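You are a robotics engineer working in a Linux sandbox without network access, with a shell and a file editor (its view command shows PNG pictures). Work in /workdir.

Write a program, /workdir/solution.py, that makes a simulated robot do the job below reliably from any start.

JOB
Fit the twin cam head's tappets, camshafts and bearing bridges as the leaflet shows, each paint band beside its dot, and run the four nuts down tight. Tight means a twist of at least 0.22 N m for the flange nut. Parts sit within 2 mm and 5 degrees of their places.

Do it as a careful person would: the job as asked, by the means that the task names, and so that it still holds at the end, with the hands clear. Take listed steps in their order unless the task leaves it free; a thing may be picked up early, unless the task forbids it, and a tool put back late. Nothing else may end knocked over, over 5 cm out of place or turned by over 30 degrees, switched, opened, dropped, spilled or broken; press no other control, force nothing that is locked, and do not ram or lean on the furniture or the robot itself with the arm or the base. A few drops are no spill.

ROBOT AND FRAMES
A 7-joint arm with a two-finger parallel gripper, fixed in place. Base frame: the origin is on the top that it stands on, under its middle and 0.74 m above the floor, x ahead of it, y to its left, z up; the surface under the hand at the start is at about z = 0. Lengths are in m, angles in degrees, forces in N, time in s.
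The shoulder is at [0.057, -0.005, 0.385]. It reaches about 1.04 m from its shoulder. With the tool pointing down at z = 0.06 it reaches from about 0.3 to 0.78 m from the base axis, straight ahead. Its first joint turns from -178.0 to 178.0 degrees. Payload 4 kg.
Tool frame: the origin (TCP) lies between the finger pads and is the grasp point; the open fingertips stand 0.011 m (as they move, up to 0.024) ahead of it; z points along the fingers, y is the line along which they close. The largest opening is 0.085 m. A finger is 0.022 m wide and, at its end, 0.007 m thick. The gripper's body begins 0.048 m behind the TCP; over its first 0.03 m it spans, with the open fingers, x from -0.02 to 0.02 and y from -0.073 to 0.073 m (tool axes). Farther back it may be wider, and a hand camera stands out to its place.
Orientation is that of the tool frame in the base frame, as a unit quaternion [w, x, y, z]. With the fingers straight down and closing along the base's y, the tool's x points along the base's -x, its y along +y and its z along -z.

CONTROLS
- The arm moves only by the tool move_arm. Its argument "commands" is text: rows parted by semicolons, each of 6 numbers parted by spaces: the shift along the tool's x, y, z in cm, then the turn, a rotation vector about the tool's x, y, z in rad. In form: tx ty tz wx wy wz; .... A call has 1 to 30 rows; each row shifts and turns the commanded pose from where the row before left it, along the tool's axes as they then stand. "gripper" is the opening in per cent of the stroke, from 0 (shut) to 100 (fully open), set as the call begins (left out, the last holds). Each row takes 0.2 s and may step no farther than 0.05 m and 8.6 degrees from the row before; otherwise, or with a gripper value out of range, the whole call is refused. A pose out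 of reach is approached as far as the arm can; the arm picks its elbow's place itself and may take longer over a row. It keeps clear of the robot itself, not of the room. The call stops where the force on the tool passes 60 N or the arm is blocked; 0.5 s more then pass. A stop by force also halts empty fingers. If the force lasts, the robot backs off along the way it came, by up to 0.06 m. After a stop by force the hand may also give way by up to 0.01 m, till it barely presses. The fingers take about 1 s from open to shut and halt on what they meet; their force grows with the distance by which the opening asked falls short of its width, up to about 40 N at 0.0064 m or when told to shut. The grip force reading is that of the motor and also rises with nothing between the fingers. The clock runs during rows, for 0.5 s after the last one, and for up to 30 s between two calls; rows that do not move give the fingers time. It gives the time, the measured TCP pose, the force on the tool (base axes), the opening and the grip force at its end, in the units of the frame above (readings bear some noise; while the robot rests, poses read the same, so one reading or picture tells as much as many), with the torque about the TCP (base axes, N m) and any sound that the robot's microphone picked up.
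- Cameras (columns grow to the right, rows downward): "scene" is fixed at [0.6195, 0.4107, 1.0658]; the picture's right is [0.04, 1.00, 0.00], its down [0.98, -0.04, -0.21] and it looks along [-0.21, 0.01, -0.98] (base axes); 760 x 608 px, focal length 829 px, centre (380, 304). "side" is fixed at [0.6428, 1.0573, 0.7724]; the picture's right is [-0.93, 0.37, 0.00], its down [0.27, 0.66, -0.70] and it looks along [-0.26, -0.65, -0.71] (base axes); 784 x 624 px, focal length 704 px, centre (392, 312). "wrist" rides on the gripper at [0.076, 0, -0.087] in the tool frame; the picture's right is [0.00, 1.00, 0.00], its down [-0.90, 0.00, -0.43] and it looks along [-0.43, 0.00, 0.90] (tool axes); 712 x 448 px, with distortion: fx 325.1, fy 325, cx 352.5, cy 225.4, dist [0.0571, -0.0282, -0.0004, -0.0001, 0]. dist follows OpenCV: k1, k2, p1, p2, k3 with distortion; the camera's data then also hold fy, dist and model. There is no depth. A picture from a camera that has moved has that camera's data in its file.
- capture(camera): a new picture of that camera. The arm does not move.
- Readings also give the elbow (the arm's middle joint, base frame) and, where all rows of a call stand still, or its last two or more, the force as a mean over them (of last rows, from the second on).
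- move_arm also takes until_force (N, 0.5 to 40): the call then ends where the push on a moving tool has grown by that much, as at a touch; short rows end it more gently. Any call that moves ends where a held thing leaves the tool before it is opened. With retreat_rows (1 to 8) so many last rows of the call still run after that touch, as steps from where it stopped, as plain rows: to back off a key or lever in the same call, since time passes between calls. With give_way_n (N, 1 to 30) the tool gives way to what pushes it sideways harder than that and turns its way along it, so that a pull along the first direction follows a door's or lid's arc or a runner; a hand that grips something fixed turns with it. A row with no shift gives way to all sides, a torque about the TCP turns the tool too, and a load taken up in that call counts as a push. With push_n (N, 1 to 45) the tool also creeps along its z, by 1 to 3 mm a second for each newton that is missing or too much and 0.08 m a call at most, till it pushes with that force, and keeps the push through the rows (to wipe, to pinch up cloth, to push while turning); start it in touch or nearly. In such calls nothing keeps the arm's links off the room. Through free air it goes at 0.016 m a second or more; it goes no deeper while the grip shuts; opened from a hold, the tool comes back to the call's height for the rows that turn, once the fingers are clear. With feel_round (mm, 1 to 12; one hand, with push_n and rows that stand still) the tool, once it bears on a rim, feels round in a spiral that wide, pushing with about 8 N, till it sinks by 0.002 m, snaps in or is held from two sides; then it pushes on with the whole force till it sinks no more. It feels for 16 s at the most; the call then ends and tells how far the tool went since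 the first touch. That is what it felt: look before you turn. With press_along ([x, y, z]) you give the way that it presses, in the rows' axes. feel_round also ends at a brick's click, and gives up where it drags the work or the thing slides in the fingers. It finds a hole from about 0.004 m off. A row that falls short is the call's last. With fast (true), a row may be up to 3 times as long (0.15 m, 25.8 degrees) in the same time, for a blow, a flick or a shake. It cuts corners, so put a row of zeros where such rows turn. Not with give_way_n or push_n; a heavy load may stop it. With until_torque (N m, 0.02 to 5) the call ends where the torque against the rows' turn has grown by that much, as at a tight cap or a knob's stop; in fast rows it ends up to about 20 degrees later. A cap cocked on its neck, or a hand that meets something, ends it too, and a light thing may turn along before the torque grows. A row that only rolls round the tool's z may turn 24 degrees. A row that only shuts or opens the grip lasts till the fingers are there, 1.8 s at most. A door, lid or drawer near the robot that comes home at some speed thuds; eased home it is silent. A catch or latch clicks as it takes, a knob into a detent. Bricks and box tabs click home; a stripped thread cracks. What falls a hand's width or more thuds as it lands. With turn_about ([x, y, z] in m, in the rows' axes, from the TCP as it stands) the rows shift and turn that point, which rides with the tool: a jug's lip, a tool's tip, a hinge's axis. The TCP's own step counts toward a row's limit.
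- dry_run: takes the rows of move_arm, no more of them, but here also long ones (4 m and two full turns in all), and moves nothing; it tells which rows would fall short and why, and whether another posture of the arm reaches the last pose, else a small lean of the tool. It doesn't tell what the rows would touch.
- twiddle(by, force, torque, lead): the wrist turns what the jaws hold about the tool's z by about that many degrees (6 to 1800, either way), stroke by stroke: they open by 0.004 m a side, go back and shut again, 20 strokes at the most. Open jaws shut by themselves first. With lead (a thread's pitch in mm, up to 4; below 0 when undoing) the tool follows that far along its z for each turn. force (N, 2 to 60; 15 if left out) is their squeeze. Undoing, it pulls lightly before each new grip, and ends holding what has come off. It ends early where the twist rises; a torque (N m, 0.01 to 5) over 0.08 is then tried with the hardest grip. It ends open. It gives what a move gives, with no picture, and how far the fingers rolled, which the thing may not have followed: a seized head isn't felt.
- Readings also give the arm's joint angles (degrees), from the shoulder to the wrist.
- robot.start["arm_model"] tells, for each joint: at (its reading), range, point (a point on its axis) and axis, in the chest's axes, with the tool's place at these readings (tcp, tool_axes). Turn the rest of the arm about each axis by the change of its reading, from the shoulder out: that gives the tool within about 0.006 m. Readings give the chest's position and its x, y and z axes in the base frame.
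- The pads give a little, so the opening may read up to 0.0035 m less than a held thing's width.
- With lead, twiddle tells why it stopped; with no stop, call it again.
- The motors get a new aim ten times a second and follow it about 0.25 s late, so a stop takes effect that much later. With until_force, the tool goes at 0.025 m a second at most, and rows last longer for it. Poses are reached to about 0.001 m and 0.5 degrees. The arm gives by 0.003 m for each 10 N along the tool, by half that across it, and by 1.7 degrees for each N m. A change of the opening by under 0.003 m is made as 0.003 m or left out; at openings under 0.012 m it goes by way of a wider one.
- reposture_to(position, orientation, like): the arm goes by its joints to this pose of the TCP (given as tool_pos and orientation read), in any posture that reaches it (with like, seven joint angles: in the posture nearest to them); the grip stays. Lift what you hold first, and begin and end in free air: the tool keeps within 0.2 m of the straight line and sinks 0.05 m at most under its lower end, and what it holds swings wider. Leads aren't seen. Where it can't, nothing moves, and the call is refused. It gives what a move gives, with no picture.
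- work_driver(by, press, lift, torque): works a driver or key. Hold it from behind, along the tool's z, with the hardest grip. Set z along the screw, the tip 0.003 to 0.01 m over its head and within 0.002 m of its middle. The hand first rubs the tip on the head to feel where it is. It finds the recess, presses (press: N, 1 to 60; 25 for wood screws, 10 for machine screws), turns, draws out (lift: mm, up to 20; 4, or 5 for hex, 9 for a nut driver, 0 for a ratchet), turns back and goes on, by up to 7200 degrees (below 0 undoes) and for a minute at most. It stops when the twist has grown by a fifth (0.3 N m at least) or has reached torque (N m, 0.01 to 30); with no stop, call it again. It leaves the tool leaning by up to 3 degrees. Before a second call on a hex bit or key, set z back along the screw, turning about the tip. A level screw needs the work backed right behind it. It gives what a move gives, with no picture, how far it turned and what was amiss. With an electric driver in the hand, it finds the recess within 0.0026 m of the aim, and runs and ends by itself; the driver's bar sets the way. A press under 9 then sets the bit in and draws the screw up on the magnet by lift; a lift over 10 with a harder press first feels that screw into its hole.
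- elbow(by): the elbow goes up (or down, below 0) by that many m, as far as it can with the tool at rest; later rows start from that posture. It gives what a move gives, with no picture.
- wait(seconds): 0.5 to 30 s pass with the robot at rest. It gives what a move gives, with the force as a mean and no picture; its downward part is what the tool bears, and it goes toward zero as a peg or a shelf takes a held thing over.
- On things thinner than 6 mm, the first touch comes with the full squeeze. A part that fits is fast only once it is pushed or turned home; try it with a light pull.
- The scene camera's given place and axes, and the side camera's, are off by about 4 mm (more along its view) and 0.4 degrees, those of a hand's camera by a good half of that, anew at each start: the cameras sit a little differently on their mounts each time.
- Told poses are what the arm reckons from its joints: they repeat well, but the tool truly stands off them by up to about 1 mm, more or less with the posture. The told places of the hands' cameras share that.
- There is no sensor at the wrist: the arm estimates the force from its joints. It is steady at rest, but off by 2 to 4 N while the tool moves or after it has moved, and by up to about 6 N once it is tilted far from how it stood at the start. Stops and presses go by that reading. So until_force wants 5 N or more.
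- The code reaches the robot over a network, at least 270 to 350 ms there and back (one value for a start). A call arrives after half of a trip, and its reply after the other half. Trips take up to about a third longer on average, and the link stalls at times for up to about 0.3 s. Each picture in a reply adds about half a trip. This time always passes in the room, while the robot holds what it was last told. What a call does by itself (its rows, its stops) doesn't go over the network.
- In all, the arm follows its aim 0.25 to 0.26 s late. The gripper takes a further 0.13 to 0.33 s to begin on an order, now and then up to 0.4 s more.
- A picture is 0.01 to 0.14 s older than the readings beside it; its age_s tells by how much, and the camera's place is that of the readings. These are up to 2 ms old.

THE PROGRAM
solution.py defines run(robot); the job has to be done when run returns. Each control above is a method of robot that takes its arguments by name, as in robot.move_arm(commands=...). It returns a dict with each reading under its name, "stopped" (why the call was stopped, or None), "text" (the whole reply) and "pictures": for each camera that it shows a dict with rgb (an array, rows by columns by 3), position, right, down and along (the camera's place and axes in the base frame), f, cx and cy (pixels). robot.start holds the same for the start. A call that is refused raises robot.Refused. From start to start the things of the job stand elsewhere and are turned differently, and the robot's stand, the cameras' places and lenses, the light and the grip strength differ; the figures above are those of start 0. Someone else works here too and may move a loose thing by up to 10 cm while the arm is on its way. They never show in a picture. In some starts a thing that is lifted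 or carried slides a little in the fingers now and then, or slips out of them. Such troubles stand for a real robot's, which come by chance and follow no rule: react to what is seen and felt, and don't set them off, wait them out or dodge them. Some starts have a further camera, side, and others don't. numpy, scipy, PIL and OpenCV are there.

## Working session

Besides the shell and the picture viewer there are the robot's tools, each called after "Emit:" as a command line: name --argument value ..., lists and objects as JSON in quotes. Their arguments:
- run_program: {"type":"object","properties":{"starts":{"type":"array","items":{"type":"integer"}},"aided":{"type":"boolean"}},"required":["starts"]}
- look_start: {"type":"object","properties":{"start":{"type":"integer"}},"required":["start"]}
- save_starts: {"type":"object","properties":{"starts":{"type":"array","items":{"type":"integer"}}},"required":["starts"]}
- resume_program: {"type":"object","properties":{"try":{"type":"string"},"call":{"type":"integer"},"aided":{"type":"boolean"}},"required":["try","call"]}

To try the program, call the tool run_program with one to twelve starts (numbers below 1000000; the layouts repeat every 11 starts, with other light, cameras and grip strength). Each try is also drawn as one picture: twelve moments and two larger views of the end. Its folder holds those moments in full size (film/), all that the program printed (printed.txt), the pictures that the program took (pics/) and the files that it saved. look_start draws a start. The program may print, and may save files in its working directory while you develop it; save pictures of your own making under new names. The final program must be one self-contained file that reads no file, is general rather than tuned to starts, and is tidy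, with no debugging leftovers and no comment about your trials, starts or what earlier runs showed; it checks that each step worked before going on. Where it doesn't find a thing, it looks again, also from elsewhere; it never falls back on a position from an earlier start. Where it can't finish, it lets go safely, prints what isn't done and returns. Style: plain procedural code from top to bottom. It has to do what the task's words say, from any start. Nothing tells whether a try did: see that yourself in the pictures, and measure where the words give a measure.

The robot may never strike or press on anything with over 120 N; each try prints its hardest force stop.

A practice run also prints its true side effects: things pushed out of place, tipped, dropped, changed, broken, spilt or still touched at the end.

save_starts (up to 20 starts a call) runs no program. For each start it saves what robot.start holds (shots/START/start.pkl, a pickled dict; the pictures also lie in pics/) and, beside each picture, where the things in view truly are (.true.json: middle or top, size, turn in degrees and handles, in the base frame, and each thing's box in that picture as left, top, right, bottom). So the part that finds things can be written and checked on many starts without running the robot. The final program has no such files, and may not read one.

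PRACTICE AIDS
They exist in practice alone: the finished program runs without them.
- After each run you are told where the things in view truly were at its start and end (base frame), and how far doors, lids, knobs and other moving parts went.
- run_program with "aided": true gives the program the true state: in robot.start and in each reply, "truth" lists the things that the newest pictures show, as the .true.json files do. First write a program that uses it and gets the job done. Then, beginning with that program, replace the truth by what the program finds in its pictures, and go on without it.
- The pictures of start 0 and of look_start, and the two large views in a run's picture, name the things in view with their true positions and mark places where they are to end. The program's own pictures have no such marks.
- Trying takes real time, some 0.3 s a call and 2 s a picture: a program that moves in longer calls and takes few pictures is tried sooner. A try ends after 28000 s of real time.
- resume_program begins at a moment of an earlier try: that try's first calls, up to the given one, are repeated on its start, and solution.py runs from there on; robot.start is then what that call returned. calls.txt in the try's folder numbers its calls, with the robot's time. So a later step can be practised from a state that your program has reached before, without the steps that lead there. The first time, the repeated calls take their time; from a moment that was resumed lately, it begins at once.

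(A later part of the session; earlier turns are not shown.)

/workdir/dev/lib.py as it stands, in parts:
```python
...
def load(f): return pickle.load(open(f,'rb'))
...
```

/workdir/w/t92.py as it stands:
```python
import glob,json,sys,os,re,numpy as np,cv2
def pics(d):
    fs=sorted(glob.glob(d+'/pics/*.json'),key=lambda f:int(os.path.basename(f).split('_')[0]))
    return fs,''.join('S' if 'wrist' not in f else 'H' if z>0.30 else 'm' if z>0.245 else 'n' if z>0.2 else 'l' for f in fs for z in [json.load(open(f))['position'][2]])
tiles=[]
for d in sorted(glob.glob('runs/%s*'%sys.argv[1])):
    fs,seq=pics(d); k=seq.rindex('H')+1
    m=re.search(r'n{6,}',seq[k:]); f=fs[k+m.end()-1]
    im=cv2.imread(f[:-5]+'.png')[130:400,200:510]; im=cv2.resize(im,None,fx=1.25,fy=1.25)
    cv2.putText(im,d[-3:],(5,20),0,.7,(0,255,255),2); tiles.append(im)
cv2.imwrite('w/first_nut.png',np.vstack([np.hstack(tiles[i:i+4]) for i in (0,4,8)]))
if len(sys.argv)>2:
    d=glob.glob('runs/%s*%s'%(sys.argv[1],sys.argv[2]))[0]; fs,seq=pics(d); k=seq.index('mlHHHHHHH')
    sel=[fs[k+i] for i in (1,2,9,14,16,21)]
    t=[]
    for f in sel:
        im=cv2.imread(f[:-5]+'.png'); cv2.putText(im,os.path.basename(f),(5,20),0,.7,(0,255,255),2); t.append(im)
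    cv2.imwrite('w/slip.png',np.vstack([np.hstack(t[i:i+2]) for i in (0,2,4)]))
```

View /workdir/w/a.png

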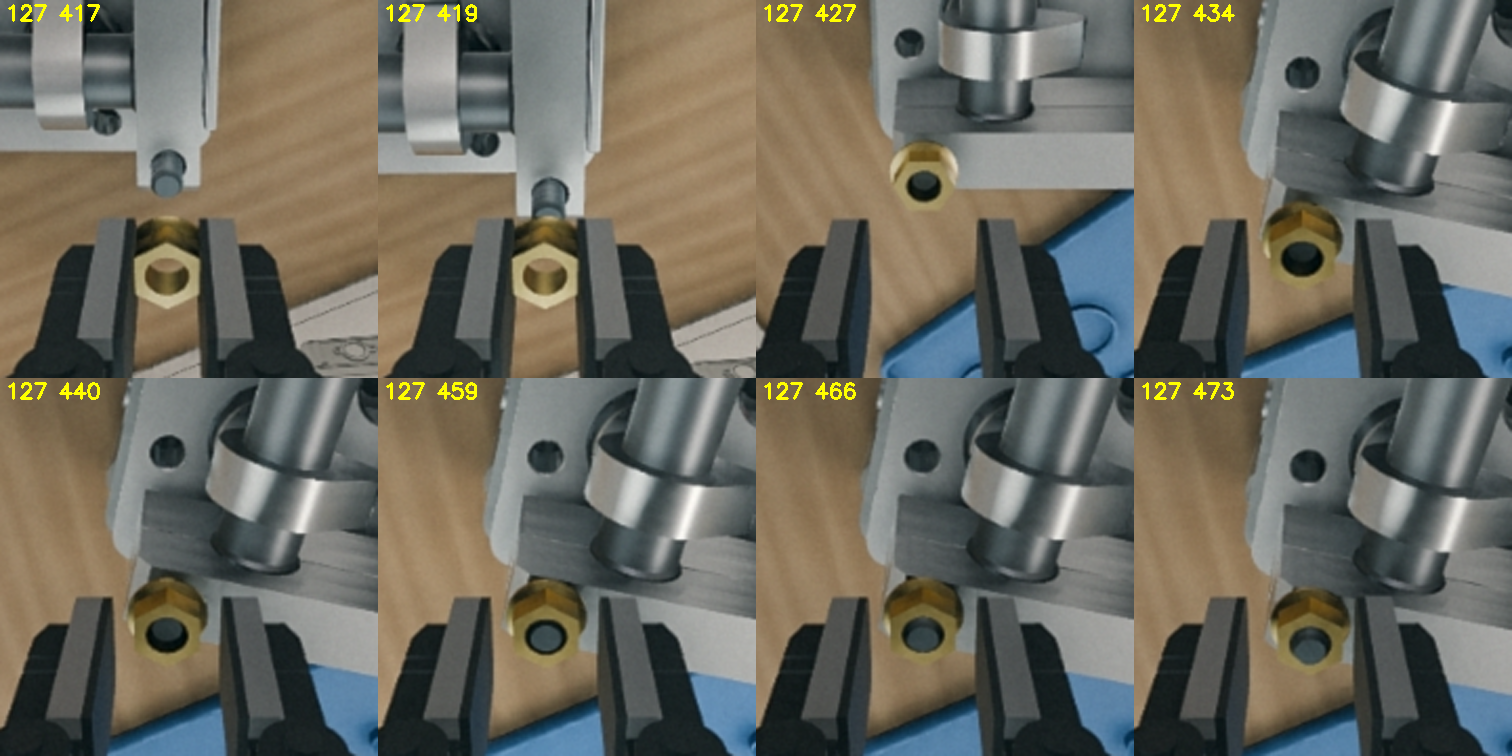

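Emit:
resume_program --try "048_start127" --call 433 --aided true

```text
start 127: the program ran to its end; ended at 855 s after 39 calls; force stops 0; side effects: none; picture: runs/049_start127/film.png
truly, at the start (base frame, m): twin cam head middle [0.353, 0.415, 0.058], turned 159.0 degrees; inlet tappet middle [0.747, 0.35, 0.017], turned -161.0 degrees; inlet tappet middle [0.7, 0.333, 0.017], turned -161.0 degrees; inlet tappet middle [0.653, 0.317, 0.017], turned -161.0 degrees; inlet tappet middle [0.606, 0.301, 0.017], turned -161.0 degrees; inlet camshaft middle [0.028, 0.326, 0.032], turned 165.0 degrees; exhaust tappet middle [0.729, 0.402, 0.017], turned -161.0 degrees; exhaust tappet middle [0.682, 0.385, 0.017], turned -161.0 degrees; exhaust tappet middle [0.635, 0.369, 0.017], turned -161.0 degrees; exhaust tappet middle [0.588, 0.352, 0.017], turned -161.0 degrees; exhaust camshaft middle [0.042, 0.38, 0.032], turned 165.0 degrees; bearing bridge middle [0.096, 0.407, 0.014], turned 75.0 degrees; bearing bridge middle [0.105, 0.44, 0.014], turned 75.0 degrees; flange nut middle [0.711, 0.454, 0.015], turned -161.0 degrees; flange nut middle [0.664, 0.437, 0.015], turned -161.0 degrees; flange nut middle [0.617, 0.421, 0.015], turned -161.0 degrees
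truly, at the end (base frame, m): twin cam head middle [0.354, 0.416, 0.058], turned 159.0 degrees; inlet tappet middle [0.274, 0.417, 0.058], turned -59.0 degrees; inlet tappet middle [0.312, 0.402, 0.058], turned -138.0 degrees; inlet tappet middle [0.377, 0.377, 0.058], turned -140.0 degrees; inlet tappet middle [0.415, 0.362, 0.058], turned -5.0 degrees; inlet camshaft middle [0.338, 0.392, 0.086], turned 159.0 degrees; exhaust tappet middle [0.294, 0.469, 0.058], turned 10.0 degrees; exhaust tappet middle [0.333, 0.454, 0.058], turned -120.0 degrees; exhaust tappet middle [0.397, 0.429, 0.058], turned -133.0 degrees; exhaust tappet middle [0.435, 0.415, 0.058], turned -4.0 degrees; exhaust camshaft middle [0.358, 0.444, 0.086], turned 159.0 degrees; bearing bridge middle [0.259, 0.453, 0.095], turned 159.0 degrees; bearing bridge middle [0.451, 0.379, 0.095], turned -21.0 degrees; flange nut middle [0.711, 0.453, 0.015], turned -161.0 degrees; flange nut middle [0.663, 0.437, 0.015], turned -161.0 degrees; flange nut middle [0.433, 0.334, 0.108], turned 123.0 degrees
start      yaw    86.1 gap 20.7/0 T -0.13 Fz 2.1 z 130.9 (126.0, 0.108, 159.0) 
grip       yaw    96.2 gap 12.9/44 T 0.03 Fz 1.6 z 131.1 (126.0, 0.108, 159.0) 
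step       yaw    92.9 gap 13.3/44 T 0.16 Fz 2.1 z 131.1 (126.0, 0.108, 159.0) 
step       yaw    88.9 gap 13.7/44 T 0.24 Fz 1.6 z 131.0 (125.0, 0.108, 159.0) 
step       yaw    84.8 gap 14.1/43 T 0.29 Fz 1.8 z 131.0 (125.0, 0.108, 159.0) 
grip       yaw    94.9 gap 12.9/44 T -0.12 Fz 2.0 z 129.9 (125.0, 0.108, 159.0) 
step       yaw    91.6 gap 13.3/44 T 0.20 Fz 1.1 z 129.9 (125.0, 0.108, 159.0) 
step       yaw    87.6 gap 13.7/44 T 0.38 Fz 0.6 z 129.9 (124.0, 0.108, 159.0) 
step       yaw    83.7 gap 14.1/44 T 0.29 Fz 0.6 z 129.9 (124.0, 0.108, 159.0) 
grip       yaw    94.1 gap 12.9/44 T -0.12 Fz 0.6 z 130.9 (124.0, 0.108, 159.0) 
step       yaw    90.8 gap 13.3/44 T 0.38 Fz 0.7 z 130.9 (124.0, 0.108, 159.0) 
step       yaw    86.6 gap 13.7/44 T 0.39 Fz 1.3 z 130.9 (123.0, 0.108, 159.0) 
step       yaw    82.8 gap 14.1/44 T 0.20 Fz 1.1 z 130.8 (123.0, 0.108, 159.0)
```

```bash
cd /workdir; cp w/final_v29.py solution.py; cmp solution.py runs/048_start131/solution.py && echo same; python3 w/t92.py 048; python3 - <<'EOF'
import glob,json,os,numpy as np,cv2
d='runs/048_start131'
fs=sorted(glob.glob(d+'/pics/*.json'),key=lambda f:int(os.path.basename(f).split('_')[0]))
seq=''.join('S' if 'wrist' not in f else 'H' if z>0.30 else 'm' if z>0.245 else 'n' if z>0.2 else 'l' for f in fs for z in [json.load(open(f))['position'][2]])
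k=seq.index('mlHHHHHHH')
t=[]
for i in (1,2,6,9,13,17,20,21,25,28,32,33):
    f=fs[k+i]; im=cv2.resize(cv2.imread(f[:-5]+'.png'),None,fx=.72,fy=.72); cv2.putText(im,os.path.basename(f)[:-5],(5,20),0,.7,(0,255,255),2); t.append(im)
cv2.imwrite('w/slip.png',np.vstack([np.hstack(t[i:i+3]) for i in (0,3,6,9)]))
EOF
```

```text
same
```

View /workdir/w/slip.png

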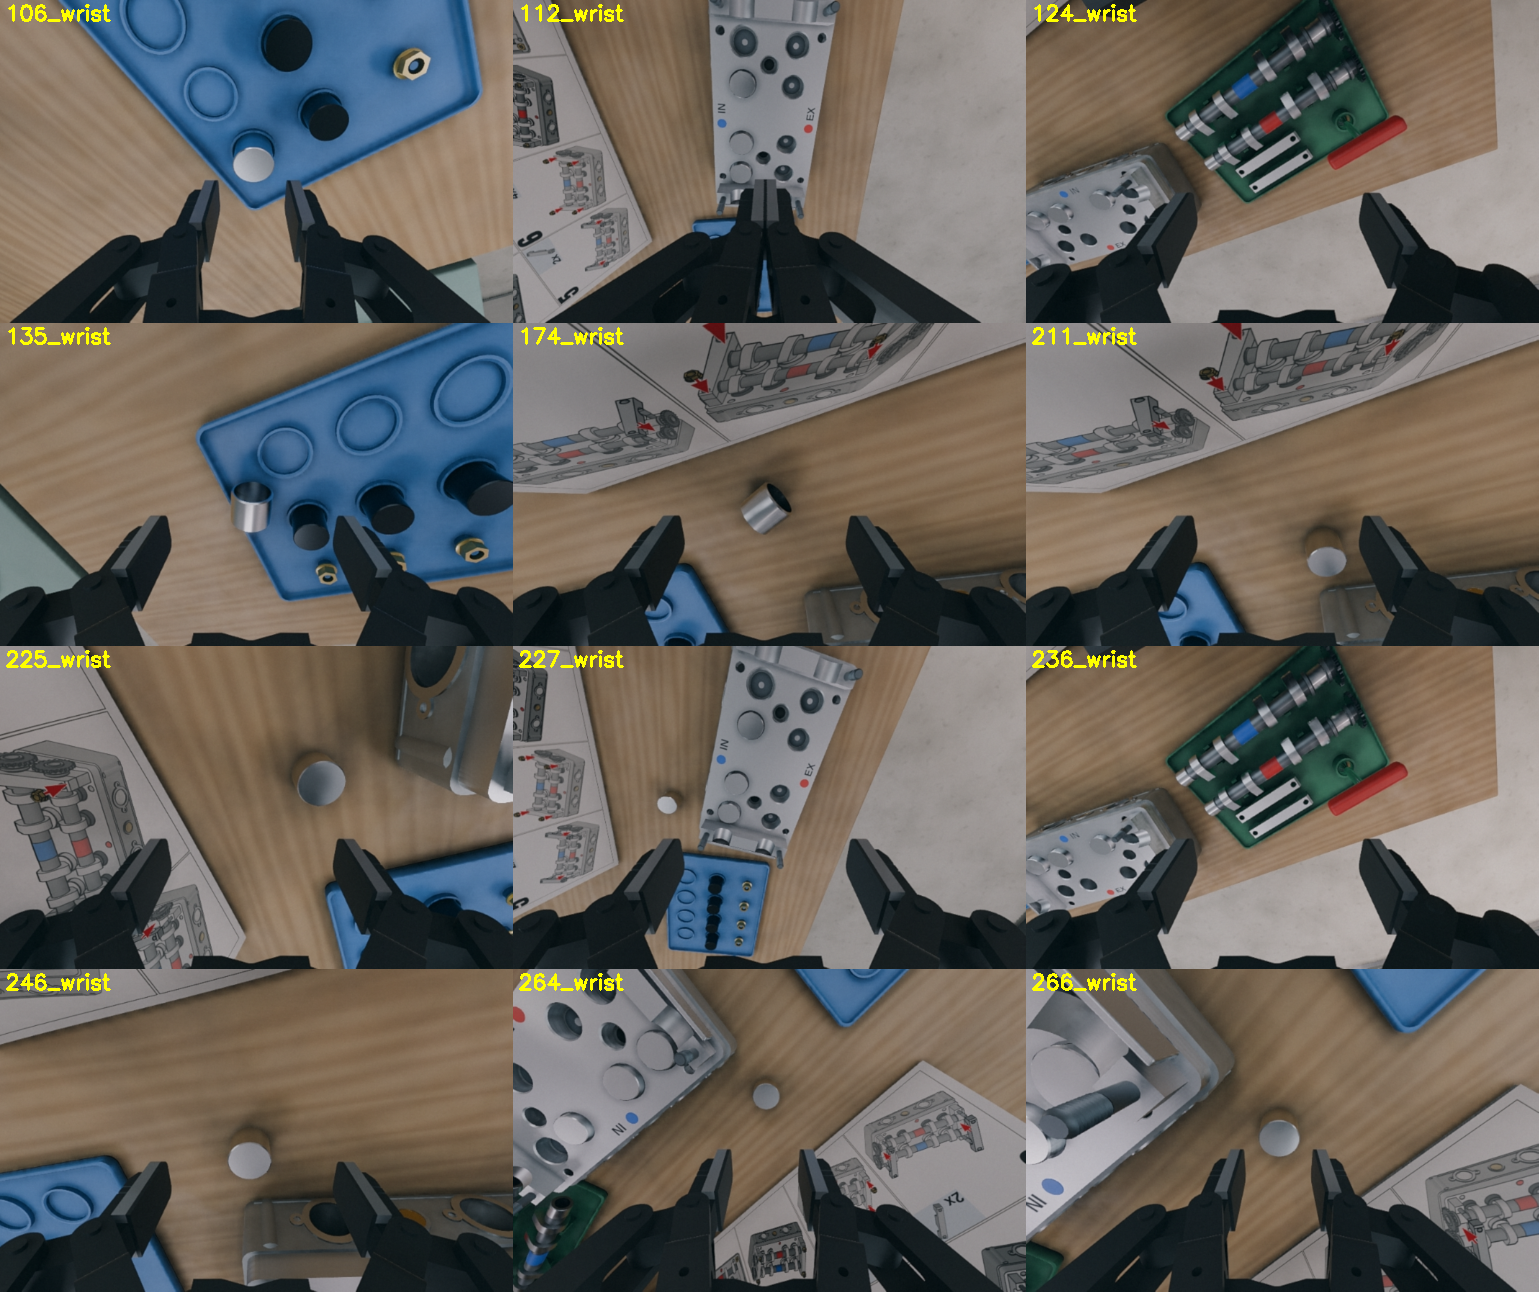

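View /workdir/w/first_nut.png

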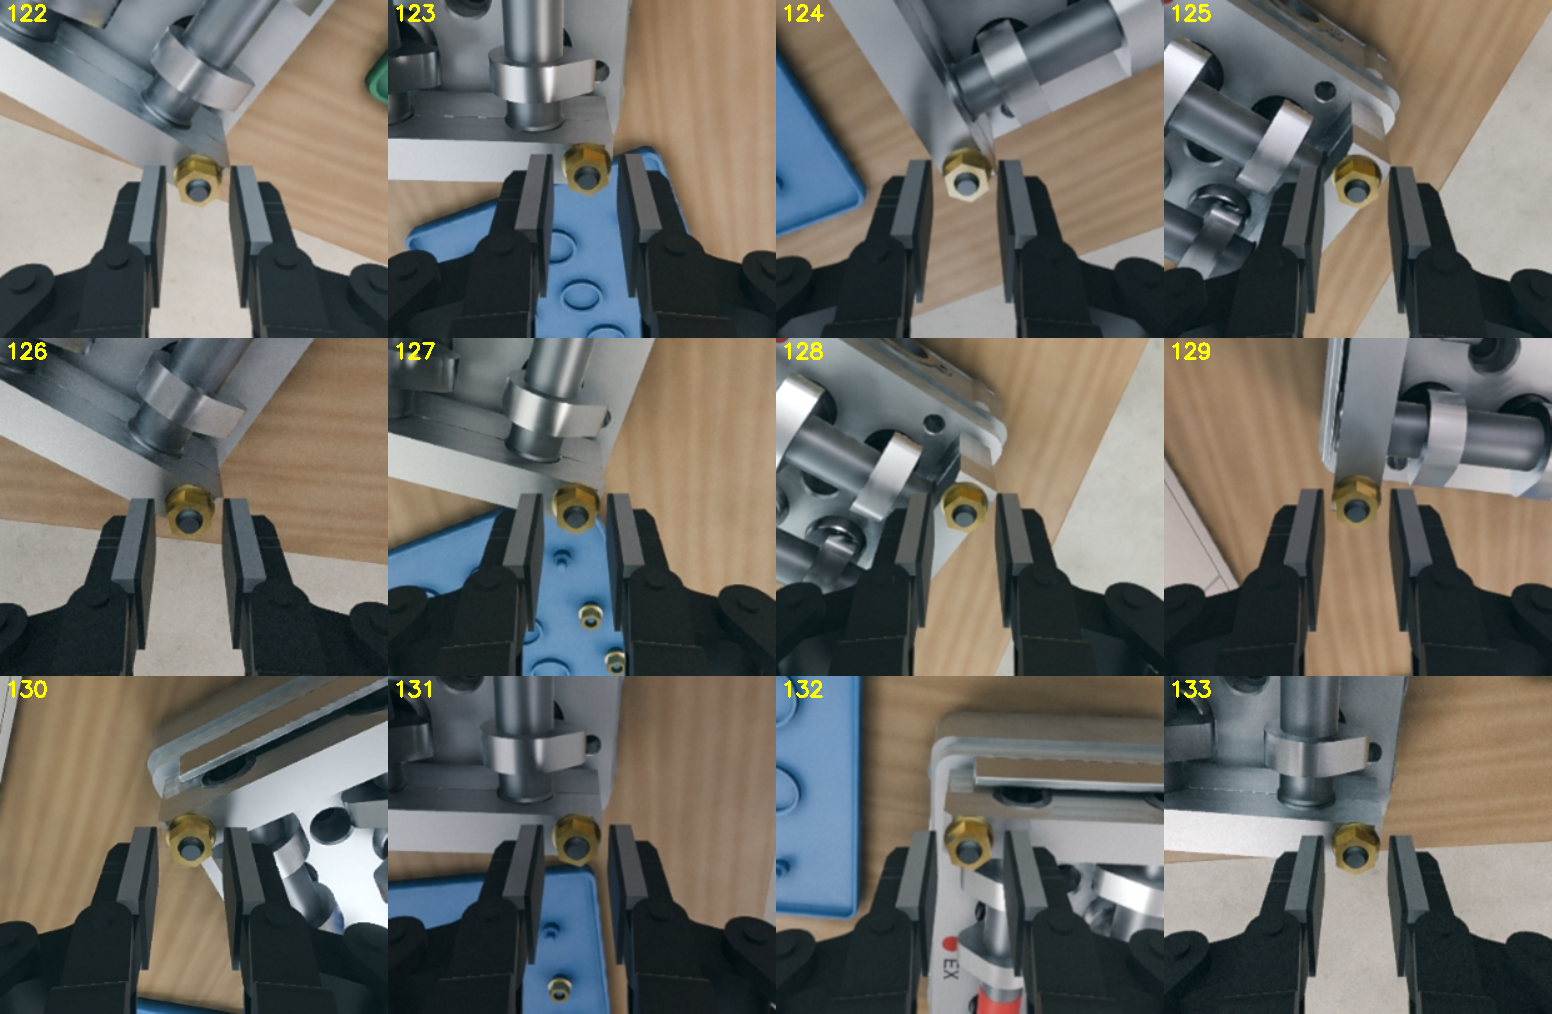

